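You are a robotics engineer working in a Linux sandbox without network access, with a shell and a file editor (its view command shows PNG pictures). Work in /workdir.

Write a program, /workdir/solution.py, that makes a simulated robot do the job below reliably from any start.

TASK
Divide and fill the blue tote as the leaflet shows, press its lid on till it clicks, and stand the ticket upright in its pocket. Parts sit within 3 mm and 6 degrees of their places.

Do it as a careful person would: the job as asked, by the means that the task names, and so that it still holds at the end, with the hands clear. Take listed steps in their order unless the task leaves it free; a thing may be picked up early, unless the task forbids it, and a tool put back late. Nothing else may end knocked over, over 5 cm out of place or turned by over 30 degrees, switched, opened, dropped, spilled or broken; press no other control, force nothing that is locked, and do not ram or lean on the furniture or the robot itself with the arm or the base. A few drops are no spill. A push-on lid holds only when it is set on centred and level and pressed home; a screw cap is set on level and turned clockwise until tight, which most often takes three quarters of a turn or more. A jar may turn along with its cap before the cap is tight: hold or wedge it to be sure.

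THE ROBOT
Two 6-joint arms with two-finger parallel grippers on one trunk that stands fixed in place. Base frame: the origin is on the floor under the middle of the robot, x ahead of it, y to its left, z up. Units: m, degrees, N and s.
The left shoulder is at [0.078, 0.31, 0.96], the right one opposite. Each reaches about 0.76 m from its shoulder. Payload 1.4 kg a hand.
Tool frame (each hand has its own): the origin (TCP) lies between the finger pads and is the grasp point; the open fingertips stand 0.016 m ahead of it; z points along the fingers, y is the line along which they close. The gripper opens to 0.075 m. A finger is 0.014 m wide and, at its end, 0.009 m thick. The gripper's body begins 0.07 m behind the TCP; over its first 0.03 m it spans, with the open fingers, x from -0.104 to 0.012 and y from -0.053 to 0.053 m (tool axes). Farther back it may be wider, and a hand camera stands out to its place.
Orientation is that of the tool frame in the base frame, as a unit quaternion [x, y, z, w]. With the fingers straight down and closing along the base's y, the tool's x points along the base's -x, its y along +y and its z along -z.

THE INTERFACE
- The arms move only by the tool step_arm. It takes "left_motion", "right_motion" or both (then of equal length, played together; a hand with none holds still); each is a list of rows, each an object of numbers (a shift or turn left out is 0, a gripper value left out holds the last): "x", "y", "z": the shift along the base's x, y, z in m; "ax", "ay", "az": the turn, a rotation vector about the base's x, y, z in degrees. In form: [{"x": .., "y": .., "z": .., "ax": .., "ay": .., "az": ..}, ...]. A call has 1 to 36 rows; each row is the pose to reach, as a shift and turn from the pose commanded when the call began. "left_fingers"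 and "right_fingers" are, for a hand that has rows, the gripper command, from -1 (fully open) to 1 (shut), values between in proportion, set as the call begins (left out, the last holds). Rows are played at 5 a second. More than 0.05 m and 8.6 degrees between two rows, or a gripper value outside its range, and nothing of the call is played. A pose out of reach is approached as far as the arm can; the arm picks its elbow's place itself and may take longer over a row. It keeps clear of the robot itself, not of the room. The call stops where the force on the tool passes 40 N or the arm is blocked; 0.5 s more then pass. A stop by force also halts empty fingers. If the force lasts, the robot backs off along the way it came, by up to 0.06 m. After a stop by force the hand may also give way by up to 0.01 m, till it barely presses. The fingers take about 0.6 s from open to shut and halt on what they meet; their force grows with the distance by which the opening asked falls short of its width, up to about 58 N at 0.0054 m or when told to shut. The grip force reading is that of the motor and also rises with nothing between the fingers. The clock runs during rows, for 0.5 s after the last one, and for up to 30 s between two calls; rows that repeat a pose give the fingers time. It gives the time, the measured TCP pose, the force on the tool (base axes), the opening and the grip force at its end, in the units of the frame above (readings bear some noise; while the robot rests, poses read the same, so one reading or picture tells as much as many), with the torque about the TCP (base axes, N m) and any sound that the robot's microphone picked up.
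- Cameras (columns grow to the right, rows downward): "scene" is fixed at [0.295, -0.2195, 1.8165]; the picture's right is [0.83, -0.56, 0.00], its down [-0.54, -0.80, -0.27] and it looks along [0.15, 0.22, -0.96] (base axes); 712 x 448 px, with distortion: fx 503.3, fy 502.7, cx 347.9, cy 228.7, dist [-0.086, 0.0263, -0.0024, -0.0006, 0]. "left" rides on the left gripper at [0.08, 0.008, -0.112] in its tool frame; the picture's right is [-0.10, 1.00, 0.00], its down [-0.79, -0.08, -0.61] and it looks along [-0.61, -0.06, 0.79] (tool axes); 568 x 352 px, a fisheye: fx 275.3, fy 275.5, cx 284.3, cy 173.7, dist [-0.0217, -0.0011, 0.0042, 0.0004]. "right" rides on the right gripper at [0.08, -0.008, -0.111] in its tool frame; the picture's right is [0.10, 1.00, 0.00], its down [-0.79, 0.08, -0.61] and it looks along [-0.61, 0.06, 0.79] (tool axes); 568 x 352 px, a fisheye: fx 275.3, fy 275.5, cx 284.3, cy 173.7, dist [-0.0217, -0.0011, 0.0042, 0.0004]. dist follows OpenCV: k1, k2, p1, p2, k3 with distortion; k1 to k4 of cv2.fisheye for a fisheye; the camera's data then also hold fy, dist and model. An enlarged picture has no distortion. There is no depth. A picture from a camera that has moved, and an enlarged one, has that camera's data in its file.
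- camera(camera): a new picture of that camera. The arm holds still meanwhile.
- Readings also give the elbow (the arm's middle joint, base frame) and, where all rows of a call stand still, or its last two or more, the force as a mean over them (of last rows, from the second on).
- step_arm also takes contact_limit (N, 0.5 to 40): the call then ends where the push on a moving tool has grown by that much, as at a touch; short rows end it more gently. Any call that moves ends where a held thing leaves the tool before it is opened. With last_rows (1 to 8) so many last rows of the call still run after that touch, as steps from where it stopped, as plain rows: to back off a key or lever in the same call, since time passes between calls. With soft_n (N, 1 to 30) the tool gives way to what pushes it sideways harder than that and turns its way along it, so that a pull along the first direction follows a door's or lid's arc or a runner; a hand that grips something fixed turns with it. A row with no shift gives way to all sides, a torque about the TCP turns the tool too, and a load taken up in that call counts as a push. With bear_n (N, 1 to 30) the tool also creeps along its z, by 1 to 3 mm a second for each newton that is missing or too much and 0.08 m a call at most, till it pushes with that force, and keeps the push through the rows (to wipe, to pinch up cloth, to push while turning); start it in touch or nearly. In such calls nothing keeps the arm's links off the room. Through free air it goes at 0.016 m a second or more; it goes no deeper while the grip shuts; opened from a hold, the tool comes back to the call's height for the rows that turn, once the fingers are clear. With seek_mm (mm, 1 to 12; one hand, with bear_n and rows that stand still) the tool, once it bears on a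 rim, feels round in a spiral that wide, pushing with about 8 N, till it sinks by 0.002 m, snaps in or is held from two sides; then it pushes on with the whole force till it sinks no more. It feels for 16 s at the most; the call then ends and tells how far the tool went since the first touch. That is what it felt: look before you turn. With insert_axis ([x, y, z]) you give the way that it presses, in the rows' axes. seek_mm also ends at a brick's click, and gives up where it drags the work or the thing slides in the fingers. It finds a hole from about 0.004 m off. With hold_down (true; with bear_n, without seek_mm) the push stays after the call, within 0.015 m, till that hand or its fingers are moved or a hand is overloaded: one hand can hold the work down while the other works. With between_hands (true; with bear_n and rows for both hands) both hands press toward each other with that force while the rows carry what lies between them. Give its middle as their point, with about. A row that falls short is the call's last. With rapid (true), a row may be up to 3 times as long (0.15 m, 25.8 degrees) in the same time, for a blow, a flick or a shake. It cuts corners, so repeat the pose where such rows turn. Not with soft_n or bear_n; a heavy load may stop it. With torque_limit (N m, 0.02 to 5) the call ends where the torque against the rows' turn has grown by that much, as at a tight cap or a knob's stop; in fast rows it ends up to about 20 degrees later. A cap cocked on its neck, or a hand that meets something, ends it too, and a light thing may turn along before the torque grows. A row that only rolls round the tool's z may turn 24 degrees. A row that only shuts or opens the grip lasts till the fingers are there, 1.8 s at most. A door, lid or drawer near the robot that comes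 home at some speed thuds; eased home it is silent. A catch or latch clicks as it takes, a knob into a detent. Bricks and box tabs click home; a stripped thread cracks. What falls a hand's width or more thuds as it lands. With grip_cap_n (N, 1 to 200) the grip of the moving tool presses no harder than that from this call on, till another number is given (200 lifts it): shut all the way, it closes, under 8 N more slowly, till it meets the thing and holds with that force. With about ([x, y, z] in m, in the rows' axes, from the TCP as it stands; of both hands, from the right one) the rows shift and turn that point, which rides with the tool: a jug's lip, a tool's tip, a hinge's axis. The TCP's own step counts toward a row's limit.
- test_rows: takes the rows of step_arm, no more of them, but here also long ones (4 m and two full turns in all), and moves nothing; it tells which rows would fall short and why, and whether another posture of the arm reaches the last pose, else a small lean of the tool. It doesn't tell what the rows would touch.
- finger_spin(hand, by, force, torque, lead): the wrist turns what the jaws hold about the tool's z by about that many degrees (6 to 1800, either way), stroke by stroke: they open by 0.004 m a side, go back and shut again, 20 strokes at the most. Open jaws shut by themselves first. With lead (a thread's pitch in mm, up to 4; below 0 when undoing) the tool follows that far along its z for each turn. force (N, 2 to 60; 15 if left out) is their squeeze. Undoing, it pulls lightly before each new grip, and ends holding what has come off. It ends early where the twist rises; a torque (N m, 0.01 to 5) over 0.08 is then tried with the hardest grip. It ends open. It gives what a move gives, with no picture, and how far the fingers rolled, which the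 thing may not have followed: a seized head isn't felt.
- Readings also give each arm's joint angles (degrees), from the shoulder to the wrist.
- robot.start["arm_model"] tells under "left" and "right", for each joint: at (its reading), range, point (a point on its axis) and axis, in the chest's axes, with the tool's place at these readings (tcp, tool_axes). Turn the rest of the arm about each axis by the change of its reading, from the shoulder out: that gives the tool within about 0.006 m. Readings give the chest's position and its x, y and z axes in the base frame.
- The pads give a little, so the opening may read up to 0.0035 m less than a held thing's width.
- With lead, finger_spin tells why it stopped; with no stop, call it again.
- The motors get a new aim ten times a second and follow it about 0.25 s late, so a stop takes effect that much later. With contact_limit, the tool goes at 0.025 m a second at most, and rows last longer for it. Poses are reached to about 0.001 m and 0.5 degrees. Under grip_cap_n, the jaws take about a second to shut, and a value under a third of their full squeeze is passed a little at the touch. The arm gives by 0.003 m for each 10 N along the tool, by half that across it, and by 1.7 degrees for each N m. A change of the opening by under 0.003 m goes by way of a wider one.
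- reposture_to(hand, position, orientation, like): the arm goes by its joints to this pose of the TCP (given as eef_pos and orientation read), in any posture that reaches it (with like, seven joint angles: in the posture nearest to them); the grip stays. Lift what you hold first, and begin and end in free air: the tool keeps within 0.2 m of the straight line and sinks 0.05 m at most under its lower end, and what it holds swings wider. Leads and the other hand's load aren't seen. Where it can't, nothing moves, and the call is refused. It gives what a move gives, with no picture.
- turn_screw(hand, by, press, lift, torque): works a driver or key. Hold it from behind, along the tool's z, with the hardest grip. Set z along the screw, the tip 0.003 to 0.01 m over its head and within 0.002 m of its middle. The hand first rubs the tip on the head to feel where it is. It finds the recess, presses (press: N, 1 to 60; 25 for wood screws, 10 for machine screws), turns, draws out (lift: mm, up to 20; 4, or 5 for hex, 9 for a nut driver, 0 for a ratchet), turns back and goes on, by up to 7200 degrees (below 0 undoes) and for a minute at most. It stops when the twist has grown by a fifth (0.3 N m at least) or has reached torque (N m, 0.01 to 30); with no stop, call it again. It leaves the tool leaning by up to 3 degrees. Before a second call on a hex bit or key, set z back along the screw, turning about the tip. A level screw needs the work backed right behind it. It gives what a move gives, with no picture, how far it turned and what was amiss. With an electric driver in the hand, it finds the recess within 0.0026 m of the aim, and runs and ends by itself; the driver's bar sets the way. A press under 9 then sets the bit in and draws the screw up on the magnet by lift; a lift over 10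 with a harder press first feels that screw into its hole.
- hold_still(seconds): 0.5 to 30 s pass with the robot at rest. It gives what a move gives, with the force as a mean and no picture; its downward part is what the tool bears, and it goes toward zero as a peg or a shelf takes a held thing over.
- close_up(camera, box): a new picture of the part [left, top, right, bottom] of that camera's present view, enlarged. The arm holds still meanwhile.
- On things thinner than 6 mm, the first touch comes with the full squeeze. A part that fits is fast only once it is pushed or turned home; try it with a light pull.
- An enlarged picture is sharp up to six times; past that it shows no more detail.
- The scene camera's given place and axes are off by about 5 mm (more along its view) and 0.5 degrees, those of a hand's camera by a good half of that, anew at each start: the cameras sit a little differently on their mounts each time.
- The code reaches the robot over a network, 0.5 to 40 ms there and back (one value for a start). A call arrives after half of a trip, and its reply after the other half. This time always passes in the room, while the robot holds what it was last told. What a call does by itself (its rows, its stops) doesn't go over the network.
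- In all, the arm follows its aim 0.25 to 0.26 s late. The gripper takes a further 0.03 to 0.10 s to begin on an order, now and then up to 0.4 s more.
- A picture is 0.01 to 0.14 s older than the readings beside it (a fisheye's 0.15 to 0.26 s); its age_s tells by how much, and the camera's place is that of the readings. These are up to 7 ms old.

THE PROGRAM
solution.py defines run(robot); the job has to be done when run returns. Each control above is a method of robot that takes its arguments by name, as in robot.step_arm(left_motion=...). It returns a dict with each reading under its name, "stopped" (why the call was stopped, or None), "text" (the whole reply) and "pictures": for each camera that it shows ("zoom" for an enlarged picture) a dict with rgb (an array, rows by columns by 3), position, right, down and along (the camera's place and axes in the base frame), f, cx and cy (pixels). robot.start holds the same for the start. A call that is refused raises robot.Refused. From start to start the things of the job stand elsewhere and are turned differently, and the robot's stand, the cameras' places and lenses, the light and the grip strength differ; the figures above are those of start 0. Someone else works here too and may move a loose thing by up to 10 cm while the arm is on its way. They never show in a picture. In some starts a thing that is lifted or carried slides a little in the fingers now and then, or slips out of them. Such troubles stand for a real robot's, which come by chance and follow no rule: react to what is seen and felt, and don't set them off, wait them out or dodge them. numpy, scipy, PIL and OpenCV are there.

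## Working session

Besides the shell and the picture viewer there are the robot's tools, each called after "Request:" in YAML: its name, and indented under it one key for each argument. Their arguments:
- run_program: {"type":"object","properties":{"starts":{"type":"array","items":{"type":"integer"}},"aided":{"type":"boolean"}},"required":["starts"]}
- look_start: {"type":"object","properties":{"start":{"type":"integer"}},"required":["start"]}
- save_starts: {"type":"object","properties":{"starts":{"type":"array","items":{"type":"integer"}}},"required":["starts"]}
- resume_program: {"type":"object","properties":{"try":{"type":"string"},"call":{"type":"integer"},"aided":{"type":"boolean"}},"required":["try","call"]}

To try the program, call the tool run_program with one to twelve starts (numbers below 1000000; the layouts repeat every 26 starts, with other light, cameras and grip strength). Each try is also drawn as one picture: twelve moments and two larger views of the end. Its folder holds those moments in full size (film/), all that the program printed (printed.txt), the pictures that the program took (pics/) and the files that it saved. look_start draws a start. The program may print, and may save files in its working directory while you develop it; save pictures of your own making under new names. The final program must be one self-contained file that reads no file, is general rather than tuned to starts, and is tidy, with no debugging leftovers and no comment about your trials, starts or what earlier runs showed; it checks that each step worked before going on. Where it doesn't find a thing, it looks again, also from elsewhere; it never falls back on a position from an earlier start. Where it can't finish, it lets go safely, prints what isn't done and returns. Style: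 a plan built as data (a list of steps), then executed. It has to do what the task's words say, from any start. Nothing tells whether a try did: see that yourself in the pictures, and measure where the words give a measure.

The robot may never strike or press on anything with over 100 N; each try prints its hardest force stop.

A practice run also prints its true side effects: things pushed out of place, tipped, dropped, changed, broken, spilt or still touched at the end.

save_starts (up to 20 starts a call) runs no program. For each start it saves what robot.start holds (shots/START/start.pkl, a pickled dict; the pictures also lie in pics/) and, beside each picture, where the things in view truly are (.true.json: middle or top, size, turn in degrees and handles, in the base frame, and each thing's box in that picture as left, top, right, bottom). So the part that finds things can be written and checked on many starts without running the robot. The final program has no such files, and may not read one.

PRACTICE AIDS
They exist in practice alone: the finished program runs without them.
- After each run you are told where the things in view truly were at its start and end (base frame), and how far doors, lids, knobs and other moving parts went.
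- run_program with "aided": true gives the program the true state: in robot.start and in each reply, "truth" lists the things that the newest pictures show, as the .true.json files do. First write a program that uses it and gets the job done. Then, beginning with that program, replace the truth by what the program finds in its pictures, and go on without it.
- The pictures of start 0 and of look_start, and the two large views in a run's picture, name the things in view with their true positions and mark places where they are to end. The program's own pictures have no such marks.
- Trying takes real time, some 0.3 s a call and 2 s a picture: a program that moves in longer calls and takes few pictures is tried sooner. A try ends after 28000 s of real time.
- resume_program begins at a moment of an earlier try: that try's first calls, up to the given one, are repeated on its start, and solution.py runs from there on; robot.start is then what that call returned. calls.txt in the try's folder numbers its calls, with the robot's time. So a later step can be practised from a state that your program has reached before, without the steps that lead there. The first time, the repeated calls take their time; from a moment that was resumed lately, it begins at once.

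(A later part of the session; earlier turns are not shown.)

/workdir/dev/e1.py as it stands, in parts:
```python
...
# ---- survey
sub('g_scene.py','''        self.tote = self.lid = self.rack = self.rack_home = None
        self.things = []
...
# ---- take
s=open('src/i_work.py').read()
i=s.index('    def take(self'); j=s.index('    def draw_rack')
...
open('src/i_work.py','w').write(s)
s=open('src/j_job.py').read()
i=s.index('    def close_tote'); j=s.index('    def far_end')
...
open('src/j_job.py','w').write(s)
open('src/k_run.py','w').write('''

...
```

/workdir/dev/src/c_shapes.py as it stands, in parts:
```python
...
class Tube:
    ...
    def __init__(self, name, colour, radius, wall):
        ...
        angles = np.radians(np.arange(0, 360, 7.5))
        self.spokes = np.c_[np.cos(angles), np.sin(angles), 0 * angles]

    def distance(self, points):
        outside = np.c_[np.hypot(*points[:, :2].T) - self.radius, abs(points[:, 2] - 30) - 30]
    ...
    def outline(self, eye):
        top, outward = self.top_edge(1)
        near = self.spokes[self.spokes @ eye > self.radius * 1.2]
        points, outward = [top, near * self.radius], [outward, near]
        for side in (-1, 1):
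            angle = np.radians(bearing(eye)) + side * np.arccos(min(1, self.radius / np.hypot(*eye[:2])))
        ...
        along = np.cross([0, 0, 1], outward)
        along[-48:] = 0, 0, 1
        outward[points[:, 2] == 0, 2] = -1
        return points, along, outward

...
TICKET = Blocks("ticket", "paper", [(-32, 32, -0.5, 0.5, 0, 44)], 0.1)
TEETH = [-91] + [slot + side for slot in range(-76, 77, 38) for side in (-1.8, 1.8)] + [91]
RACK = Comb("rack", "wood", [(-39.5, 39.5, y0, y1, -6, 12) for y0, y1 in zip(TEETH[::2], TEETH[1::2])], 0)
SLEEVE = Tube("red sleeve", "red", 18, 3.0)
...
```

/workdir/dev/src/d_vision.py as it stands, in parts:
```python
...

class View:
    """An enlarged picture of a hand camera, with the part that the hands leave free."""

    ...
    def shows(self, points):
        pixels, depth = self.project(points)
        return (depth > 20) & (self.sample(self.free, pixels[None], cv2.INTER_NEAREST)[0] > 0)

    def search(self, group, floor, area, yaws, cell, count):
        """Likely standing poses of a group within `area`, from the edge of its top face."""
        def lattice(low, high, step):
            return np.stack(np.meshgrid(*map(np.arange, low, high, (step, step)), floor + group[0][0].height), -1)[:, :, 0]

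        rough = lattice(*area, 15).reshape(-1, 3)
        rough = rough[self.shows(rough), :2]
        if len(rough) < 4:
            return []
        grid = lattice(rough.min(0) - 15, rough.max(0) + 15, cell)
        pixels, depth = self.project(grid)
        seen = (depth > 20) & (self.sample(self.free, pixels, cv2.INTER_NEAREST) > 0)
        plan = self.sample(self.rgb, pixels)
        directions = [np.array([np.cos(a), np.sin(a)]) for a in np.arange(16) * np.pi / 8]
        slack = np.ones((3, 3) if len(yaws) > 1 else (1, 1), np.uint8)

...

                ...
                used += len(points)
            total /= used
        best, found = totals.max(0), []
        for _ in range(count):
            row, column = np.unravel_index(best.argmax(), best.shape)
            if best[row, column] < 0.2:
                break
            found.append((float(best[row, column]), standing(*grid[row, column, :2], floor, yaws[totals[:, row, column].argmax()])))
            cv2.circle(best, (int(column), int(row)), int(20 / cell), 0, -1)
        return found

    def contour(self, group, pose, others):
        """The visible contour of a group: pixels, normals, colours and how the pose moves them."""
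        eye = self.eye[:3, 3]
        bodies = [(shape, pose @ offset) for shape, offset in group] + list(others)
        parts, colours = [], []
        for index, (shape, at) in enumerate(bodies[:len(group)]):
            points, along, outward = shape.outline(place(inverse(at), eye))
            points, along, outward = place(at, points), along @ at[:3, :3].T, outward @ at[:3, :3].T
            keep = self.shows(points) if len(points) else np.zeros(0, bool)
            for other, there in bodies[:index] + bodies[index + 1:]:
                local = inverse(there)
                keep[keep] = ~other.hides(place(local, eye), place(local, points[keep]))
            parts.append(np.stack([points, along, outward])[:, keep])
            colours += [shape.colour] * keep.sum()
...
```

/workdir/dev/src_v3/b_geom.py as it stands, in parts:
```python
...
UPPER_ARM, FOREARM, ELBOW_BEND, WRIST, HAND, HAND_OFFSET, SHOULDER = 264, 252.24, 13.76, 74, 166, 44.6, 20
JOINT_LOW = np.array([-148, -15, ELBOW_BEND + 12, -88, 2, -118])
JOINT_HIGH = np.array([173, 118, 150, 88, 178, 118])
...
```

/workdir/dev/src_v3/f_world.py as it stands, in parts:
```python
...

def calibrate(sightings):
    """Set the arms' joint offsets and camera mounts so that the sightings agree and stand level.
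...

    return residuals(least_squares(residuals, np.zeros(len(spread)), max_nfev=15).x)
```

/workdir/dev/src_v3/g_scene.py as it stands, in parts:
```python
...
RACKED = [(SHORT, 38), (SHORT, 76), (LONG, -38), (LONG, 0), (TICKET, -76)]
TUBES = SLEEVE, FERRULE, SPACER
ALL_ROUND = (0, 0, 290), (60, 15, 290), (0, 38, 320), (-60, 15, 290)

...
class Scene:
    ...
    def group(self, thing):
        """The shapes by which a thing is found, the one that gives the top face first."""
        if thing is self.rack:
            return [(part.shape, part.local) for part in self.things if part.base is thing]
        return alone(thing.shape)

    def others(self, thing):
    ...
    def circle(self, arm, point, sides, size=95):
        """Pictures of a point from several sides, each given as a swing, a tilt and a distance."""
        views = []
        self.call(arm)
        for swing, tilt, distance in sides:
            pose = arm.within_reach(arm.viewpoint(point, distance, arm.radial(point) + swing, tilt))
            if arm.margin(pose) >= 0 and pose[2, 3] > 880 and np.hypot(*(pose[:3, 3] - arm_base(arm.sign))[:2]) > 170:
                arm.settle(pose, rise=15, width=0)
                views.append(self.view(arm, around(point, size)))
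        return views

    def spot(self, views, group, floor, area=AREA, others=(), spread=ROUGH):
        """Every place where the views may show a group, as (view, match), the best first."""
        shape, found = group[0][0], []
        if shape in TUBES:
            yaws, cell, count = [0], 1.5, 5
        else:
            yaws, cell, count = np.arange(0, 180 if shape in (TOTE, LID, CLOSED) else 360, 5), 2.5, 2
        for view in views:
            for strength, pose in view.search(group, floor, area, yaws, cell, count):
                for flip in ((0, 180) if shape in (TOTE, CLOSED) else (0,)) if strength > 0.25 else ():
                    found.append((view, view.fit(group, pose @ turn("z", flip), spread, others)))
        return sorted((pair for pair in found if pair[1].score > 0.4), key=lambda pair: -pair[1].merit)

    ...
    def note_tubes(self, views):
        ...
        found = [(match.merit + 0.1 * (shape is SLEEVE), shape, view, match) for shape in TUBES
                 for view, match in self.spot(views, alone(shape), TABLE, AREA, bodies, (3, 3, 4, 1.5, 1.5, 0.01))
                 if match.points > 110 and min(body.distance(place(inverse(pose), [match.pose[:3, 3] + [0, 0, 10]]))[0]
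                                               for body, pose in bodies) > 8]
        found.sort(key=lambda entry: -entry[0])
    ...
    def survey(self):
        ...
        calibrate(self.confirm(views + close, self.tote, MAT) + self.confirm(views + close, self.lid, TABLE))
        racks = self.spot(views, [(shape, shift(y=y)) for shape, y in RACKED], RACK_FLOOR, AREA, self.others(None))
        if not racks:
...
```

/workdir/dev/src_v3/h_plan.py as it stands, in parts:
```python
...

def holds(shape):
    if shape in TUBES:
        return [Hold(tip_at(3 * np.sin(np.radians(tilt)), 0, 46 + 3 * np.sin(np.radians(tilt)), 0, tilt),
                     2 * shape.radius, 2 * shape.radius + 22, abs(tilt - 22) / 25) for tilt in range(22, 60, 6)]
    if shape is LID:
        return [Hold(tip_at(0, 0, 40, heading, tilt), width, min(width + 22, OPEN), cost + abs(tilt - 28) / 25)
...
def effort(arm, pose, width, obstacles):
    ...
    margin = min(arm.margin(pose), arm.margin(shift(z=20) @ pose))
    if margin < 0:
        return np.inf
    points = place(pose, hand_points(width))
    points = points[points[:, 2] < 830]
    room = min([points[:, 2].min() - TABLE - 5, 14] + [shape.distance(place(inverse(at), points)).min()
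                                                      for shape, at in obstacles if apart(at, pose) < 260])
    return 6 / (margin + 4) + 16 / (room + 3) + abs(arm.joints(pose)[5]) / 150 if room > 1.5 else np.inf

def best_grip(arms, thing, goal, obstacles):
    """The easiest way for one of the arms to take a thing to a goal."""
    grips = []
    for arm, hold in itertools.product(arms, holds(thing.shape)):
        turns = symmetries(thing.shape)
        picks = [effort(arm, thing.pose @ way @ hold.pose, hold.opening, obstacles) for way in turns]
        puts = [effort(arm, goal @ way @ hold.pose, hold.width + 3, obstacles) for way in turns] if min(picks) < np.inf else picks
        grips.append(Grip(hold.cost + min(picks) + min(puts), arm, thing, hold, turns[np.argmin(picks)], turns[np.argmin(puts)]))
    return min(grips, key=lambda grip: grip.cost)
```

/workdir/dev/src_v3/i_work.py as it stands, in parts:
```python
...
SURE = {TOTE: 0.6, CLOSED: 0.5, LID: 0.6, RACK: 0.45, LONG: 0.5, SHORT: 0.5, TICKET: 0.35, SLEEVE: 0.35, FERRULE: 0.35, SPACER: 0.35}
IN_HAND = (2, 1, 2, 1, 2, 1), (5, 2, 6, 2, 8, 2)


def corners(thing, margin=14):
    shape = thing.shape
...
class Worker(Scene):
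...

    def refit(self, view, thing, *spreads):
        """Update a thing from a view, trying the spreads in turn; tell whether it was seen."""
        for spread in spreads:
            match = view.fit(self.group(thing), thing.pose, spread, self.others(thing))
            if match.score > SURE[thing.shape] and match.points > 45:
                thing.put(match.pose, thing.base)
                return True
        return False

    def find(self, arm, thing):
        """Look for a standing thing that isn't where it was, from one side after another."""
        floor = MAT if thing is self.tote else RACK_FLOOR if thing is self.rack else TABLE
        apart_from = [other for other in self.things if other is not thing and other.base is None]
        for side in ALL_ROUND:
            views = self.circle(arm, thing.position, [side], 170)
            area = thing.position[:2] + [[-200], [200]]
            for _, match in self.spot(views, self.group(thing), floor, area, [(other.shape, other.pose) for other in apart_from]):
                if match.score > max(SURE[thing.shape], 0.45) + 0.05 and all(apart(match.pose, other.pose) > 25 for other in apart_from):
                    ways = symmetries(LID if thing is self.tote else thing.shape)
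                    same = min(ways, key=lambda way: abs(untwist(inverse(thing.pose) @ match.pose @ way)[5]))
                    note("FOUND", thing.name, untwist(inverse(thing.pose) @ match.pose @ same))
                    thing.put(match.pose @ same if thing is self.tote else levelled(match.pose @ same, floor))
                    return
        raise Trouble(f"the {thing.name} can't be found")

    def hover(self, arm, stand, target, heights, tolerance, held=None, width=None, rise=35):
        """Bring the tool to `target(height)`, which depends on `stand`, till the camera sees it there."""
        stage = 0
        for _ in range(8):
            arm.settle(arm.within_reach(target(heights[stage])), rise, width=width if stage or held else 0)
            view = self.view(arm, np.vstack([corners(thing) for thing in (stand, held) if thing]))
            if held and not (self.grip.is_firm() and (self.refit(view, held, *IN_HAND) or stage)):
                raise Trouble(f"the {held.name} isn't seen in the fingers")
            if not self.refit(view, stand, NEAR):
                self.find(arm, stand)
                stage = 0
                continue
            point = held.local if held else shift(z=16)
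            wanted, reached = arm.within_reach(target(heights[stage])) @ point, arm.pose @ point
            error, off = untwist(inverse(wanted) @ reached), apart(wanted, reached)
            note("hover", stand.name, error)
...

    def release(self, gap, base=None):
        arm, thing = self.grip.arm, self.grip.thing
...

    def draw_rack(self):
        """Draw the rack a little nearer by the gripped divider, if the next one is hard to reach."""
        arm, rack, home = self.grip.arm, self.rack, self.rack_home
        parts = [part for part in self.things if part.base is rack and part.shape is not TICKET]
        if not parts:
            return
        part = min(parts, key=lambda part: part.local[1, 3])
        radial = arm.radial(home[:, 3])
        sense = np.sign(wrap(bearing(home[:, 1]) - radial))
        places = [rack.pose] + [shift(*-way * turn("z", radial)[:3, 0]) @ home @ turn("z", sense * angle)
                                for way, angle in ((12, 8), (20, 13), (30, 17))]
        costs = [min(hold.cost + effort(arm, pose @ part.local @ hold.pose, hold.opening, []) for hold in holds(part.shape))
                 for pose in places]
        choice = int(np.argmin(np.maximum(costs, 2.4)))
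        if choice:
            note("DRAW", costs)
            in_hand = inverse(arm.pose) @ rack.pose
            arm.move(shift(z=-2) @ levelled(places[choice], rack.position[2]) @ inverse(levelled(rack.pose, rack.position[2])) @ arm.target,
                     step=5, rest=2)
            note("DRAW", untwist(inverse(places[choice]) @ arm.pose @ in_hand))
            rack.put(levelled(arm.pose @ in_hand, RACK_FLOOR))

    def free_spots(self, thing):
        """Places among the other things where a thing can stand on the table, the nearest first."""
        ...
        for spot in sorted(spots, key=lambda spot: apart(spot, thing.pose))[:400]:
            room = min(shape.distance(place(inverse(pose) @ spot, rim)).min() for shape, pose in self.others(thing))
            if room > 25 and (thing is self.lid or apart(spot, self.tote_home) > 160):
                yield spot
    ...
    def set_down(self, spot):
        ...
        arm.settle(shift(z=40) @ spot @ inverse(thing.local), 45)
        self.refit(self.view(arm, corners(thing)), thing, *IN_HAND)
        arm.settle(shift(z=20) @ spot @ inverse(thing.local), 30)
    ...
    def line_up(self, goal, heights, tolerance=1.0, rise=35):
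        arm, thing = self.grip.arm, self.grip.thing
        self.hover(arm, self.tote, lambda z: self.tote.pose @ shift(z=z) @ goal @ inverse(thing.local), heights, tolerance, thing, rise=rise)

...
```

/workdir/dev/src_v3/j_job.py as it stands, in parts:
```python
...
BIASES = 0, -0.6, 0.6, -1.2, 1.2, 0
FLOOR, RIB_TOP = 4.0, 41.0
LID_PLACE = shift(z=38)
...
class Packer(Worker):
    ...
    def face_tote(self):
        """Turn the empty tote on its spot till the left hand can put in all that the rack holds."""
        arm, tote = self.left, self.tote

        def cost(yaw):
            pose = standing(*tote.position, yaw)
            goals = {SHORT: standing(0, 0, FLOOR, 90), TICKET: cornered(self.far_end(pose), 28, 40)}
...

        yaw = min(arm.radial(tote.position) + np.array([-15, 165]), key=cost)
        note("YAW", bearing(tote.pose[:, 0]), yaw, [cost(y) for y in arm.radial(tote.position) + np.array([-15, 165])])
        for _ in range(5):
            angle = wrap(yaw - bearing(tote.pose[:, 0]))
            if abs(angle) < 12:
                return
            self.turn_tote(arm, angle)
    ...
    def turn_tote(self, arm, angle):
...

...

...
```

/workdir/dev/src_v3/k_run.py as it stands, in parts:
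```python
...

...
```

```bash
cd /workdir/dev; python3 - <<'E'
from ed import sub
sub('b_geom.py','JOINT_LOW = np.array([-148, -15, ELBOW_BEND + 12, -88, 2, -118])','JOINT_LOW = np.array([-148, -15, 34, -88, 2, -118])')
sub('c_shapes.py','''TEETH = [-91] + [slot + side for slot in range(-76, 77, 38) for side in (-1.8, 1.8)] + [91]
RACK = Comb("rack", "wood", [(-39.5, 39.5, y0, y1, -6, 12) for y0, y1 in zip(TEETH[::2], TEETH[1::2])], 0)''',
'''TEETH = [-92] + [slot + side for slot in range(-76, 77, 38) for side in (-1.6, 1.6)] + [92]
RACK = Comb("rack", "wood", [(-40, 40, y0, y1, -6, 11.5) for y0, y1 in zip(TEETH[::2], TEETH[1::2])], 0)''')
sub('c_shapes.py','''        top, outward = self.top_edge(1)
        near = self.spokes[self.spokes @ eye > self.radius * 1.2]
        points, outward = [top, near * self.radius], [outward, near]
        for side in (-1, 1):''','''        rim, normals = self.top_edge(1)
        near = self.spokes[self.spokes @ eye > self.radius * 1.2]
        points, outward = [], []
        for z, up in (0, -1), (self.height, 1):
            facing = (eye[2] - z) * up > 0
            points.append((rim * [1, 1, 0] if facing else near * self.radius) + [0, 0, z])
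            outward.append(normals if facing else near + [0, 0, up])
        for side in (-1, 1):''')
sub('c_shapes.py','''        along[-48:] = 0, 0, 1
        outward[points[:, 2] == 0, 2] = -1
''','''        along[-48:] = 0, 0, 1
''')
sub('c_shapes.py','''        self.spokes = np.c_[np.cos(angles), np.sin(angles), 0 * angles]
''','''        self.spokes = np.c_[np.cos(angles), np.sin(angles), 0 * angles]
        self.toppled = shift(-30, 0, radius) @ turn("y", 90)
''')
sub('d_vision.py','''    def search(self, group, floor, area, yaws, cell, count):
        """Likely standing poses of a group within `area`, from the edge of its top face."""
        def lattice(low, high, step):
            return np.stack(np.meshgrid(*map(np.arange, low, high, (step, step)), floor + group[0][0].height), -1)[:, :, 0]

        rough = lattice(*area, 15).reshape(-1, 3)
        rough = rough[self.shows(rough), :2]
        if len(rough) < 4:
            return []
        grid = lattice(rough.min(0) - 15, rough.max(0) + 15, cell)
        pixels, depth = self.project(grid)
        seen = (depth > 20) & (self.sample(self.free, pixels, cv2.INTER_NEAREST) > 0)
        plan = self.sample(self.rgb, pixels)
''','''    def lattice(self, area, height, cell):
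        """A level grid of points over as much of an area as the view shows."""
        def grid(low, high, step):
            return np.stack(np.meshgrid(*map(np.arange, low, high, (step, step)), height), -1)[:, :, 0]

        rough = grid(*area, 15).reshape(-1, 3)
        rough = rough[self.shows(rough), :2] if self.shows(rough).any() else rough[:1, :2]
        return grid(rough.min(0) - 15, rough.max(0) + 15, cell)

    def search(self, group, floor, area, yaws, cell, count):
        """Likely standing poses of a group within `area`, from the edge of its top face."""
        height = group[0][0].height
        group = [(shape, pose) for shape, pose in group if abs(shape.height - height) < 8]
        grid = self.lattice(area, floor + height, cell)
        seen = self.shows(grid)
        plan = self.sample(self.rgb, self.project(grid)[0])
''')
sub('d_vision.py','''        return (depth > 20) & (self.sample(self.free, pixels[None], cv2.INTER_NEAREST)[0] > 0)
''','''        free = self.sample(self.free, pixels.reshape(-1, *pixels.shape[-2:]), cv2.INTER_NEAREST)
        return (depth > 20) & (free.reshape(depth.shape) > 0)
''')
sub('d_vision.py','''            total /= used
        best, found = totals.max(0), []
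        for _ in range(count):
            row, column = np.unravel_index(best.argmax(), best.shape)
            if best[row, column] < 0.2:
                break
            found.append((float(best[row, column]), standing(*grid[row, column, :2], floor, yaws[totals[:, row, column].argmax()])))
            cv2.circle(best, (int(column), int(row)), int(20 / cell), 0, -1)
        return found
''','''            total /= used
        return peaks(totals, grid, floor, yaws, count)

    def search_toppled(self, tube, floor, area, count):
        """Likely places of a tube on its side, from the two lines and two arcs that bound it."""
        grid, yaws = self.lattice(area, floor + tube.radius, 3), np.arange(0, 180, 12)
        sight = self.eye[:3, 3] - grid
        totals = np.zeros((len(yaws),) + grid.shape[:2], np.float32)
        for total, yaw in zip(totals, yaws):
            axis = turn("z", yaw)[:3, 0]
            side = np.cross(axis, sight)
            side /= np.linalg.norm(side, axis=2, keepdims=True)
            front = np.cross(side, axis) * np.sign(sight @ axis)[..., None]
            border = [(along * axis + sign * tube.radius * side, sign * side) for along in (-20, 0, 20) for sign in (-1, 1)]
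            for end, (across, bulge) in itertools.product((-1, 1), ((-0.5, 0.87), (0.5, 0.87))):
                spoke = across * side - end * bulge * front
                border.append((30 * end * axis + tube.radius * spoke, 0.6 * (end * axis + spoke)))
            for point, outward in border:
                inside, outside = (self.sample(self.rgb, self.project(grid + point + way * outward)[0]) for way in (-2.2, 2.2))
                strength = edge_strength(np.linalg.norm(inside - outside, axis=2) / 2, *likeness(tube.colour, np.stack([inside, outside])))
                total += np.where(self.shows(grid + point), strength, 0.15) / len(border)
        return peaks(totals, grid, floor, yaws, count)
''')
sub('d_vision.py','''class View:''','''def peaks(totals, grid, floor, yaws, count):
    """The standing poses with the highest totals, given for each yaw and grid point."""
    best, found = totals.max(0), []
    while len(found) < count and best.max() > 0.25:
        index = np.unravel_index(best.argmax(), best.shape)
        found.append(standing(*grid[index][:2], floor, yaws[totals[:, index[0], index[1]].argmax()]))
        best[np.linalg.norm(grid - grid[index], axis=2) < 20] = 0
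    return found


class View:''')
sub('g_scene.py','''        shape, found = group[0][0], []
        if shape in TUBES:
            yaws, cell, count = [0], 1.5, 5
        else:
            yaws, cell, count = np.arange(0, 180 if shape in (TOTE, LID, CLOSED) else 360, 5), 2.5, 2
        for view in views:
            for strength, pose in view.search(group, floor, area, yaws, cell, count):
                for flip in ((0, 180) if shape in (TOTE, CLOSED) else (0,)) if strength > 0.25 else ():
                    found.append((view, view.fit(group, pose @ turn("z", flip), spread, others)))
''','''        (shape, offset), found = group[0], []
        for view in views:
            if tilt_of(offset) > 45:
                poses = view.search_toppled(shape, floor, area, 6)
            elif shape in TUBES:
                poses = view.search(group, floor, area, [0], 1.5, 5)
            else:
                poses = view.search(group, floor, area, np.arange(0, 360 if shape in PLATES else 180, 5), 2.5, 2)
            for pose, flip in itertools.product(poses, (0, 180) if shape in (TOTE, CLOSED, RACK) else (0,)):
                found.append((view, view.fit(group, pose @ turn("z", flip), spread, others)))
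''')
sub('g_scene.py','''TUBES = SLEEVE, FERRULE, SPACER
''','''TUBES, PLATES = (SLEEVE, FERRULE, SPACER), (LONG, SHORT, TICKET)
''')
sub('g_scene.py','''        if thing is self.rack:
            return [(part.shape, part.local) for part in self.things if part.base is thing]
        return alone(thing.shape)
''','''        parts = [(part.shape, part.local) for part in self.things if part.base is thing and thing is self.rack]
        return parts + alone(thing.shape) if len(parts) > 2 else alone(thing.shape) + parts
''')
sub('g_scene.py','''[(shape, shift(y=y)) for shape, y in RACKED], RACK_FLOOR''','''[(shape, shift(y=y)) for shape, y in RACKED] + alone(RACK), RACK_FLOOR''')
E
cat > r8.py <<'E'
from rp import *
import time
R=Run('027_start29')
S=Scene.__new__(Scene)
ims=[];lab=[]
for n in (137,139,143,146,149,165,168,191+3):
    f=R.at(n)[0]; v=R.view(f); O=f['O']; area=np.array([600,-300])+np.array([[-200],[200]])
    t=time.time()
    a=S.spot([v],[(SLEEVE,SLEEVE.toppled)],TABLE,area,O,(4,4,4,0.01,1,6)); t1=time.time()-t
    b=S.spot([v],alone(SLEEVE),TABLE,area,O,(3,3,4,1.5,1.5,0.01))
    print(n,'%.1fs'%t1,[('%.2f'%m.score,m.points,np.round(show(m.pose),1).tolist()) for _,m in a[:2]],'| standing',[('%.2f'%m.score,m.points,np.round(m.pose[:3,3]).tolist()) for _,m in b[:2]])
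    for sh in (FERRULE,SPACER):
        c=S.spot([v],[(sh,sh.toppled)],TABLE,area,O,(4,4,4,0.01,1,6)); print('    ',sh.name,[('%.2f'%m.score,m.points,np.round(m.pose[:3,3]).tolist()) for _,m in c[:3]])
    ims.append(overlay(v,[([(SLEEVE,SLEEVE.toppled)],m.pose) for _,m in a[:1]],1,others=O)); lab.append(n)
mont(ims,4,420,labels=lab)
E
python3 r8.py
```

```text
137 1.2s [('0.66', 100, [607.9, -323.3, 738.1, -0.0, -0.0, 169.3]), ('0.52', 146, [591.7, -307.7, 739.5, -0.1, -1.1, 79.5])] | standing [('0.87', 67, [428.0, -202.0, 738.0]), ('0.76', 75, [560.0, -108.0, 741.0])]
     chrome ferrule [('0.42', 96, [679.0, -478.0, 741.0])]
     black tube []
139 0.7s [('0.75', 166, [608.9, -323.6, 736.3, -0.0, -0.7, 169.1])] | standing []
     chrome ferrule []
     black tube []
143 1.0s [('0.68', 167, [610.0, -322.0, 734.8, -0.0, -0.1, 169.9]), ('0.87', 47, [412.3, -158.1, 730.4, -0.0, 0.1, 111.0])] | standing [('0.88', 75, [430.0, -203.0, 740.0]), ('0.50', 167, [562.0, -113.0, 743.0])]
     chrome ferrule [('0.62', 167, [608.0, -324.0, 744.0])]
     black tube []
146 1.2s [('0.62', 145, [611.1, -327.0, 735.4, 0.0, 0.2, 168.1])] | standing [('0.51', 23, [430.0, -203.0, 741.0])]
     chrome ferrule [('0.48', 146, [608.0, -322.0, 743.0]), ('0.41', 109, [646.0, -450.0, 740.0]), ('0.54', 56, [677.0, -504.0, 739.0])]
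     black tube []
149 0.6s [('0.72', 166, [609.4, -323.9, 737.1, -0.0, -0.7, 169.1])] | standing []
     chrome ferrule []
     black tube []
165 1.2s [('0.70', 167, [610.0, -322.5, 734.2, 0.0, 0.0, 169.7]), ('0.77', 45, [418.5, -174.5, 739.0, 0.0, 0.0, 110.9])] | standing [('0.96', 73, [430.0, -203.0, 739.0]), ('0.47', 167, [562.0, -114.0, 744.0])]
     chrome ferrule [('0.60', 167, [608.0, -324.0, 743.0])]
     black tube []
168 1.0s [('0.67', 152, [611.5, -327.6, 735.6, 0.0, 0.4, 169.1])] | standing []
     chrome ferrule [('0.51', 157, [609.0, -322.0, 743.0])]
     black tube []
194 0.5s [('0.73', 166, [609.2, -324.6, 736.5, -0.0, -0.7, 169.0])] | standing []
     chrome ferrule []
     black tube []
```

```bash
cd /workdir/dev; python3 - <<'E'
from ed import sub
sub('g_scene.py','''        """Pictures of a point from several sides, each given as a swing, a tilt and a distance."""
        views = []
        self.call(arm)
        for swing, tilt, distance in sides:
            pose = arm.within_reach(arm.viewpoint(point, distance, arm.radial(point) + swing, tilt))
            if arm.margin(pose) >= 0 and pose[2, 3] > 880 and np.hypot(*(pose[:3, 3] - arm_base(arm.sign))[:2]) > 170:
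                arm.settle(pose, rise=15, width=0)
                views.append(self.view(arm, around(point, size)))
        return views

    def spot(self, views, group, floor, area=AREA, others=(), spread=ROUGH):
        """Every place where the views may show a group, as (view, match), the best first."""
        (shape, offset), found = group[0], []
''','''        """Pictures of a point from several sides, each given as a swing, a tilt and a distance; more slanted if it is far."""
        views = []
        self.call(arm)
        for swing, tilt, distance in sides:
            poses = [arm.viewpoint(point, distance + 2 * more, arm.radial(point) + swing, tilt + more) for more in range(0, 40, 5)]
            for pose in poses + [arm.within_reach(poses[0])]:
                if arm.margin(pose) >= 0 and pose[2, 3] > 880 and np.hypot(*(pose[:3, 3] - arm_base(arm.sign))[:2]) > 170:
                    arm.settle(pose, rise=15, width=0)
                    views.append(self.view(arm, around(point, size)))
                    break
        return views

    def spot(self, views, group, floor, area=AREA, others=()):
        """Every place where the views may show a group, as (view, match), the best first."""
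        (shape, offset), found = group[0], []
        spread = (3, 3, 4, 1.5, 1.5, 5) if shape in TUBES else ROUGH
''')
sub('g_scene.py','''TABLE, AREA, bodies, (3, 3, 4, 1.5, 1.5, 0.01))
                 if match.points > 110 and min(body.distance(place(inverse(pose), [match.pose[:3, 3] + [0, 0, 10]]))[0]
                                               for body, pose in bodies) > 8]''','''TABLE, AREA, bodies)
                 if match.points > 110 and clearance([match.pose[:3, 3] + [0, 0, 10]], bodies) > 8]''')
sub('f_world.py','''def calibrate(sightings):''','''def clearance(points, bodies):
    """The least distance between some points and some (shape, pose) pairs."""
    return min((shape.distance(place(inverse(pose), points)).min() for shape, pose in bodies), default=np.inf)


def calibrate(sightings):''')
sub('h_plan.py','''def holds(shape):
    if shape in TUBES:
        return [Hold(tip_at(3 * np.sin(np.radians(tilt)), 0, 46 + 3 * np.sin(np.radians(tilt)), 0, tilt),
                     2 * shape.radius, 2 * shape.radius + 22, abs(tilt - 22) / 25) for tilt in range(22, 60, 6)]
''','''def holds(shape, toppled=False):
    """The ways to hold a thing; those of a toppled tube lean enough to stand it up."""
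    if shape in TUBES:
        tilts = (-52, -45, 52, 58) if toppled else range(22, 60, 6)
        return [Hold(tip_at(6.5 * sine, 0, 46 + 3 * abs(sine), 0, tilt), 2 * shape.radius, 2 * shape.radius + 22, abs(tilt - 22) / 25)
                for tilt, sine in zip(tilts, np.sin(np.radians(tilts)))]
''')
sub('h_plan.py','''    if margin < 0:
        return np.inf
    points = place(pose, hand_points(width))
    points = points[points[:, 2] < 830]
    room = min([points[:, 2].min() - TABLE - 5, 14] + [shape.distance(place(inverse(at), points)).min()
                                                      for shape, at in obstacles if apart(at, pose) < 260])
''','''    if margin < 0 or abs(pose[2, 1]) > 0.2:
        return np.inf
    points = place(pose, hand_points(width))
    points = points[points[:, 2] < 830]
    room = min(14, points[:, 2].min() - TABLE, clearance(points, [(shape, at) for shape, at in obstacles if apart(at, pose) < 260]))
''')
sub('h_plan.py','''    grips = []
    for arm, hold in itertools.product(arms, holds(thing.shape)):
        turns = symmetries(thing.shape)
        picks = [effort(arm, thing.pose @ way @ hold.pose, hold.opening, obstacles) for way in turns]
        puts = [effort(arm, goal @ way @ hold.pose, hold.width + 3, obstacles) for way in turns] if min(picks) < np.inf else picks
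        grips.append(Grip(hold.cost + min(picks) + min(puts), arm, thing, hold, turns[np.argmin(picks)], turns[np.argmin(puts)]))
''','''    grips, ends, toppled = [], symmetries(thing.shape), tilt_of(thing.pose) > 45
    starts = ends + [way @ shift(z=thing.shape.height) @ turn("x", 180) for way in ends if toppled]
    for arm, hold in itertools.product(arms, holds(thing.shape, toppled)):
        picks = [effort(arm, thing.pose @ way @ hold.pose, hold.opening, obstacles) for way in starts]
        puts = [effort(arm, goal @ way @ hold.pose, hold.width + 3, obstacles) for way in ends] if min(picks) < np.inf else picks
        grips.append(Grip(hold.cost + min(picks) + min(puts), arm, thing, hold, starts[np.argmin(picks)], ends[np.argmin(puts)]))
''')
s=open('src/i_work.py').read()
a=s.index('    def refit('); b=s.index('    def release(')
s=s[:a]+'''    def refit(self, view, thing, *spreads):
        """Update a thing from a view, trying the spreads in turn; tell whether it was seen."""
        for spread in spreads:
            match = view.fit(self.group(thing), thing.pose, spread, self.others(thing))
            if thing is self.rack and match.score > 0.35:
                match = self.refit_rack(view, match)
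            if match.score > SURE[thing.shape] and match.points > 45:
                thing.put(match.pose, thing.base)
                return True
        return False

    def refit_rack(self, view, match):
        """Better a match of the rack by seeing how each plate sits and leans in its slot."""
        rack = self.rack
        for _ in range(2):
            rack.put(match.pose)
            for part in self.things:
                if part.base is rack:
                    self.refit(view, part, (1.5, 0.1, 0.02, 3, 0.02, 0.02))
            match = view.fit(self.group(rack), levelled(rack.pose, rack.position[2]), CLOSE, self.others(rack))
        return match

    def refit_held(self, view):
        """See how the held thing sits; it can slide across the line along which the fingers close."""
        order = [1, 0, 2, 4, 3, 5] if abs(self.grip.hold.pose[0, 1]) > 0.7 else slice(None)
        return self.grip.is_firm() and self.refit(view, self.grip.thing, *np.array(IN_HAND)[:, order])

    def traces(self, views, thing, area):
        """Where the views may show a thing at rest, as (match, pose); a tube may have toppled."""
        others = [(other.shape, other.pose) for other in self.things if thing not in (other, other.base)]
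        rests = [(self.group(thing), np.eye(4), MAT if thing is self.tote else RACK_FLOOR if thing is self.rack else TABLE)]
        if thing.shape in TUBES:
            rests += [([(thing.shape, thing.shape.toppled)], thing.shape.toppled, floor) for floor in (TABLE, MAT + 42)]
        for group, offset, floor in rests:
            for _, match in self.spot(views, group, floor, area, others):
                pose = match.pose if thing is self.tote else levelled(match.pose, floor) @ offset
                turned = thing in (self.tote, self.rack) and pose[:3, 0] @ thing.pose[:3, 0] < 0
                afloat = floor > RACK_FLOOR and apart(match.pose, self.tote.pose) > 85
                if match.score > max(SURE[thing.shape], 0.45) and match.points > 90 and not turned and not afloat:
                    if clearance(place(pose, [[0, 0, thing.shape.height / 2]]), others) > 8:
                        yield match, pose

    def find(self, arm, thing):
        """Look for a thing that isn't where it was, from one side after another and at last all over the table."""
        found = []
        for side in ALL_ROUND:
            found += self.traces(self.circle(arm, thing.position, [side], 150), thing, thing.position[:2] + [[-200], [200]])
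            if any(match.score > SURE[thing.shape] + 0.2 and match.points > 140 for match, _ in found):
                break
        found = found or list(self.traces(self.sweep(), thing, AREA))
        if not found:
            raise Trouble(f"the {thing.name} can't be found")
        _, pose = max(found, key=lambda trace: trace[0].merit)
        note("FOUND", thing.name, pose[:3, 3], (pose - thing.pose)[:3, 3], round(tilt_of(pose)), [(round(m.score, 2), m.points) for m, _ in found])
        if thing.shape in TUBES and tilt_of(pose) < 45 and np.abs(place(inverse(self.tote.pose), pose[:3, 3])[:2]).max() < 55:
            thing.put(self.tote.pose @ levelled(inverse(self.tote.pose) @ pose, FLOOR), self.tote)
        else:
            thing.put(pose)

    def hover(self, arm, stand, target, heights, tolerance, width=None, rise=35):
        """Bring the tool to `target(height)`, which depends on `stand`, till the camera sees it there."""
        stage, held = 0, self.grip and self.grip.thing
        for _ in range(8):
            arm.settle(arm.within_reach(target(heights[stage])), rise, width=width if stage or held else 0)
            view = self.view(arm, np.vstack([corners(thing) for thing in (stand, held) if thing]))
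            if held and not (self.refit_held(view) or stage and self.grip.is_firm()):
                raise Trouble(f"the {held.name} isn't seen in the fingers")
            if not self.refit(view, stand, NEAR):
                self.find(arm, stand)
                raise Trouble(f"the {stand.name} wasn't where it had been")
            point = held.local if held else shift(z=16)
            wanted, reached = arm.within_reach(target(heights[stage])) @ point, arm.pose @ point
            error, off = untwist(inverse(wanted) @ reached), apart(wanted, reached)
            note("hover", stand.name, error)
            if stage and off < tolerance and np.abs(error[3:]).max() < 1.5 * tolerance:
                break
            stage = int(off < 15)
        if not stage or off > 2 * tolerance + 1 or arm.margin(target(0)) < -4:
            raise Trouble(f"the hand doesn't come to rest over the {stand.name}")

    def fetch(self, grip):
        """Line the fingers up over a thing and grip it."""
        arm, thing, hold = grip.arm, grip.thing, grip.hold

        def gripped():
            """The thing's pose once the fingers have shut: they set a leaning divider straight."""
            return thing.base.pose @ levelled(thing.local, thing.local[2, 3]) if thing.shape in (LONG, SHORT) else thing.pose

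        thing.put(thing.pose @ grip.start, thing.base)
        self.call(arm)
        self.hover(arm, thing.base or thing, lambda z: shift(z=z) @ gripped() @ hold.pose, (60, 28), 2.0, hold.opening)
        arm.move(gripped() @ hold.pose, step=10, rest=2)
        note("down", untwist(inverse(arm.target) @ arm.pose))
        arm.grip(0)
        note("width", arm.width)
        if not grip.is_firm():
            arm.grip(hold.opening)
            arm.lift(70)
            raise Trouble(f"the fingers missed the {thing.name}")
        thing.put(gripped(), arm)
        thing.local[1, 3] = 0 if thing is not self.tote else thing.local[1, 3]
        self.grip = grip

'''+s[b:]
a=s.index('    def draw_rack('); b=s.index('    def free_spots(')
s=s[:a]+'''    def draw_rack(self):
        """Draw the rack a little nearer by the gripped divider, if those behind it are hard to reach."""
        arm, rack = self.grip.arm, self.rack
        parts = [part for part in self.things if part.base is rack and part.shape is not TICKET]

        def cost(pose):
            if clearance(place(pose, RACK.top_edge()[0]), self.others(rack)) < 3:
                return np.inf
            return max(min(hold.cost + effort(arm, pose @ levelled(part.local, 0) @ hold.pose, hold.opening, [])
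                           for hold in holds(part.shape)) for part in parts)

        places = [levelled(pose, rack.position[2]) for pose in [rack.pose] + [
            self.rack_home @ shift(y=-way) @ turn("z", sense * angle) for way, angle in DRAWS for sense in (-1, 1)]]
        choice = parts and int(np.argmin(np.maximum([cost(pose) for pose in places], 3)))
        if choice:
            note("DRAW", choice, np.array([cost(pose) for pose in places]))
            in_hand = inverse(arm.pose) @ rack.pose
            arm.move(shift(z=-2) @ places[choice] @ inverse(places[0]) @ arm.target, step=5, rest=2)
            note("DRAW", untwist(inverse(places[choice]) @ arm.pose @ in_hand))
            rack.put(levelled(arm.pose @ in_hand, rack.position[2]))

'''+s[b:]
open('src/i_work.py','w').write(s)
sub('i_work.py','''IN_HAND = (2, 1, 2, 1, 2, 1), (5, 2, 6, 2, 8, 2)
''','''IN_HAND = (2, 1, 2, 1, 2, 1), (5, 2, 6, 2, 8, 2)
DRAWS = (12, 6), (20, 10), (28, 14), (35, 19)
FLOOR = 4.0
''')
sub('j_job.py','FLOOR, RIB_TOP = 4.0, 41.0','RIB_TOP = 41.0')
sub('i_work.py','''            room = min(shape.distance(place(inverse(pose) @ spot, rim)).min() for shape, pose in self.others(thing))
            if room > 25 and (''','''            if clearance(place(spot, rim), self.others(thing)) > 25 and (''')
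sub('i_work.py','''self.refit(self.view(arm, corners(thing)), thing, *IN_HAND)''','''self.refit_held(self.view(arm, corners(thing)))''')
sub('i_work.py','''heights, tolerance, thing, rise=rise)''','''heights, tolerance, rise=rise)''')
sub('k_run.py','TRIES = 5','TRIES = 7')
E
cat > p1.py <<'E'
from rp import *
import core, sys
def note(*a): pass
core.note=note
class A(Arm):
    def __init__(s,side): s.side=side; s.sign=1 if side=='left' else -1; s.offset=np.zeros(6); s.mount=MOUNT[side]
def world(s):
    L=layout(s); w=Packer.__new__(Packer); w.left,w.right=w.arms=A('left'),A('right')
    T=tpose(L['blue tote'][0]); T[2,3]=743; w.tote=Thing(TOTE,T); w.lid=Thing(LID,levelled(tpose(L['tote lid'][0]),TABLE)); w.tote_home=T
    lo=[np.array(t['centre'])*1e3 for t in L['long divider']]; sh=np.mean([np.array(t['centre'])*1e3 for t in L['short divider']],0)
    c=min(lo,key=lambda p:np.linalg.norm(p-sh)); w.rack=Thing(RACK,standing(c[0],c[1],746,bearing(sh-c)-90)); w.rack_home=w.rack.pose
    w.things=[w.tote,w.lid,w.rack]+[Thing(a,w.rack.pose@shift(y=y),w.rack) for a,y in RACKED]
    for a in TUBES: w.things+=[Thing(a,levelled(tpose(t),TABLE)) for t in L.get(NM[a.name],[])]
    return w
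if __name__=='__main__':
  for s in range(26):
    w=world(s); arm=w.left; out=[]
    def cost(pose,part): return min(h.cost+effort(arm,pose@part.local@h.pose,h.opening,[]) for h in holds(part.shape))
    P=[p for p in w.things if p.base is w.rack]; P.sort(key=lambda p:p.local[1,3])
    print(s,np.round([cost(w.rack.pose,p) for p in P],1),end=' ')
    if max(cost(w.rack.pose,p) for p in P[1:])>3:
        print([(way,sense*angle,round(max(cost(pose,p) for p in P[2:]),1),round(clearance(place(pose,RACK.top_edge()[0]),w.others(w.rack)))) for way,angle in DRAWS for sense in (-1,1) for pose in [w.rack_home@shift(y=-way)@turn('z',sense*angle)]],end='')
    print()
E
python3 p1.py 2>&1 | sed 's/np.float64//g'
```

```text
0 [1.2 1.5 1.5 1.6 2.4] 
1 [1.4 1.4 1.4 1.4 1.4] 
2 [1.2 1.7 1.7 1.7 1.7] 
3 [1.2 1.5 1.5 1.5 1.6] 
4 [1.2 1.5 1.5 1.5 1.6] 
5 [1.2 1.5 1.5 1.5 1.6] 
6 [1.1 1.7 1.7 1.7 1.7] 
7 [1.2 1.7 1.7 1.7 1.7] 
8 [1.4 2.  1.8 1.7 1.7] 
9 [1.2 1.6 1.6 1.7 inf] [(12, -6, (2.3), 31), (12, 6, inf, 34), (20, -10, (1.9), 21), (20, 10, (2.2), 26), (28, -14, (1.7), 13), (28, 14, (1.9), 18), (35, -19, (1.6), 7), (35, 19, (1.8), 10)]
10 [1.3 1.6 1.7 3.1 inf] [(12, -6, inf, 57), (12, 6, inf, 73), (20, -10, (2.9), 53), (20, 10, inf, 78), (28, -14, (2.5), 51), (28, 14, inf, 84), (35, -19, (2.1), 48), (35, 19, inf, 91)]
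11 [1.2 1.7 1.7 1.6 1.7] 
12 [1.4 1.3 1.4 1.4 1.4] 
13 [1.2 1.7 1.6 1.7 1.7] 
14 [1.2 1.6 1.6 1.6 1.6] 
15 [1.2 1.6 1.5 1.6 1.6] 
16 [1.2 1.8 1.7 1.7 1.7] 
17 [1.3 1.4 1.4 1.5 1.5] 
18 [1.2 1.6 1.6 1.6 1.7] 
19 [1.2 1.5 1.6 1.6 1.7] 
20 [1.2 1.6 1.6 1.6 1.6] 
21 [1.2 1.5 1.5 1.6 1.6] 
22 [1.1 1.7 1.7 1.8 inf] [(12, -6, (2.4), 66), (12, 6, (2.2), 53), (20, -10, (1.9), 68), (20, 10, (1.8), 49), (28, -14, (1.7), 68), (28, 14, (1.7), 45), (35, -19, (1.7), 68), (35, 19, (1.6), 41)]
23 [1.5 1.5 1.9 2.4 3.2] [(12, -6, (2.7), 83), (12, 6, inf, 83), (20, -10, (2.3), 82), (20, 10, inf, 77), (28, -14, (2.2), 82), (28, 14, inf, 73), (35, -19, (1.9), 84), (35, 19, inf, 67)]
24 [1.1 1.7 1.7 1.8 inf] [(12, -6, (2.1), 88), (12, 6, (2.0), 71), (20, -10, (1.8), 92), (20, 10, (1.8), 65), (28, -14, (1.7), 93), (28, 14, (1.7), 60), (35, -19, (1.6), 94), (35, 19, (1.6), 54)]
25 [1.4 1.5 1.6 2.1 3. ] 
```

```bash
cd /workdir/dev; python3 - <<'E'
from ed import sub
sub('i_work.py','''            if clearance(place(pose, RACK.top_edge()[0]), self.others(rack)) < 3:''','''            if clearance(place(pose, RACK.top_edge()[0]), others) < 3:''')
sub('i_work.py','''        parts = [part for part in self.things if part.base is rack and part.shape is not TICKET]

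''','''        parts = [part for part in self.things if part.base is rack and part.shape is not TICKET]
        others = [(other.shape, other.pose) for other in self.things if other.base is None and other is not rack]

''')
sub('i_work.py','''            return thing.base.pose @ levelled(thing.local, thing.local[2, 3]) if thing.shape in (LONG, SHORT) else thing.pose
''','''            racked = thing.base is self.rack and thing.shape is not TICKET
            return self.rack.pose @ levelled(thing.local, 0) if racked else thing.pose
''')
sub('j_job.py','''        """Turn the empty tote on its spot till the left hand can put in all that the rack holds."""
        arm, tote = self.left, self.tote

        def cost(yaw):
            pose = standing(*tote.position, yaw)''','''        """Turn the empty tote on its spot till the left hand can put in all that the rack holds."""
        arm, tote, home = self.left, self.tote, self.tote_home[:3, 3]

        def cost(yaw):
            pose = standing(*home, yaw)''')
sub('j_job.py','''        yaw = min(arm.radial(tote.position) + np.array([-15, 165]), key=cost)
        note("YAW", bearing(tote.pose[:, 0]), yaw, [cost(y) for y in arm.radial(tote.position) + np.array([-15, 165])])
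''','''        yaw = min(arm.radial(home) + np.array([-15, 165]), key=cost)
        note("YAW", bearing(tote.pose[:, 0]), yaw)
''')
sub('j_job.py','''            if abs(angle) < 12:
''','''            if abs(angle) < 12 and apart(tote.pose, self.tote_home) < 25:
''')
sub('j_job.py','''        """Turn the tote by its wall, as far towards the angle as the wrist goes."""
        tote = self.tote

        def sweep(hold):
            poses = [levelled(tote.pose, tote.position[2]) @ turn("z", part) @ hold.pose
                     for part in np.linspace(0, angle, int(abs(angle) / 6) + 2)]
''','''        """Take the tote by its wall to where it was first seen, and turn it as far towards the angle as the wrist goes."""
        tote = self.tote

        def sweep(hold):
            poses = [standing(*self.tote_home[:2, 3], tote.position[2], bearing(tote.pose[:, 0]) + part) @ hold.pose
                     for part in np.linspace(0, angle, int(abs(angle) / 6) + 2)]
''')
sub('j_job.py','''        arm.play([arm.joints(shift(z=24) @ pose) for pose in poses])
''','''        arm.move(shift(z=24) @ poses[0], step=15)
        arm.play([arm.joints(shift(z=24) @ pose) for pose in poses])
''')
sub('f_world.py','''    return residuals(least_squares(residuals, np.zeros(len(spread)), max_nfev=15).x)
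''','''    errors = residuals(least_squares(residuals, np.zeros(len(spread)), max_nfev=15).x)
    note("chi", np.linalg.norm(errors[:6 * len(seen)].reshape(-1, 6), axis=1), [arm.offset for arm in arms])
''')
E
sed -i "s/^LOUD=.*/LOUD=('FOUND','RELAY','DROP','FEW','DRAW')/" xa.py; sh build.sh xa.py; python3 -m pyflakes ../solution.py 2>&1 | head; grep -n "poses = sweep" -B3 -A10 src/j_job.py
```

```text
1474 solution.py
python3.13: No module named pyflakes
47-
48-        hold = max(holds(TOTE), key=lambda hold: len(sweep(hold)) - effort(arm, tote.pose @ hold.pose, hold.opening, self.others(tote)))
49-        self.fetch(Grip(0, arm, tote, hold, np.eye(4), np.eye(4)))
50:        poses = sweep(hold)
51-        arm.lift(20)
52-        arm.move(shift(z=24) @ poses[0], step=15)
53-        arm.play([arm.joints(shift(z=24) @ pose) for pose in poses])
54-        arm.move(shift(z=-3) @ poses[-1], step=9, rest=2)
55-        self.release(14)
56-        if not self.refit(self.view(arm, corners(tote)), tote, ROUGH):
57-            self.find(arm, tote)
58-
59-    def ready_lid(self):
60-        """Bring the lid nearer now if the filled tote would stand in the hand's way."""
```

```bash
cd /workdir/dev; cat > lint.py <<'E'
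import ast,builtins,sys,symtable
src=open('/workdir/solution.py').read(); top=symtable.symtable(src,'s','exec')
defined={s.get_name() for s in top.get_symbols() if s.is_assigned() or s.is_imported() or s.is_namespace()}|set(dir(builtins))|{'PROXY'}
used=set()
def walk(t):
    for s in t.get_symbols():
        if s.is_referenced() and (s.is_global() or t is top):
            used.add(s.get_name())
            if s.get_name() not in defined: print('undefined',s.get_name(),'in',t.get_name())
        if t is not top and t.get_type()=='function' and s.is_local() and not s.is_referenced() and not s.is_free() and s.get_name() not in('_','self','.0') and not any(s.get_name() in [x.get_name() for x in c.get_symbols()] for c in t.get_children()): print('unused local',s.get_name(),'in',t.get_name())
    for c in t.get_children(): walk(c)
walk(top)
print('unused globals',[s.get_name() for s in top.get_symbols() if s.get_name() not in used])
E
python3 lint.py
```

```text
unused local eye in outline
unused local width in hand_pieces
unused local tip in hand_pieces
unused local side in hand_pieces
unused local weights in hand_points
unused local total in search
unused local total in search_toppled
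unused local slack in lift
unused local thing in others
unused local swing in circle
unused local tilt in circle
unused local distance in circle
unused local lead in genexpr
unused local views in note_tubes
unused local bodies in note_tubes
unused local middle in holds
unused local depth in holds
unused local goal in best_grip
unused local obstacles in best_grip
unused local cost in draw_rack
unused local swing in guide
unused local thing in guide
unused local inward in slide_in
unused local hold in sweep
unused local lid in set_lid
unused local tail in call
unused local ix in save
unused local s in restore
unused local t0 in run
unused globals ['save', 'restore']
```

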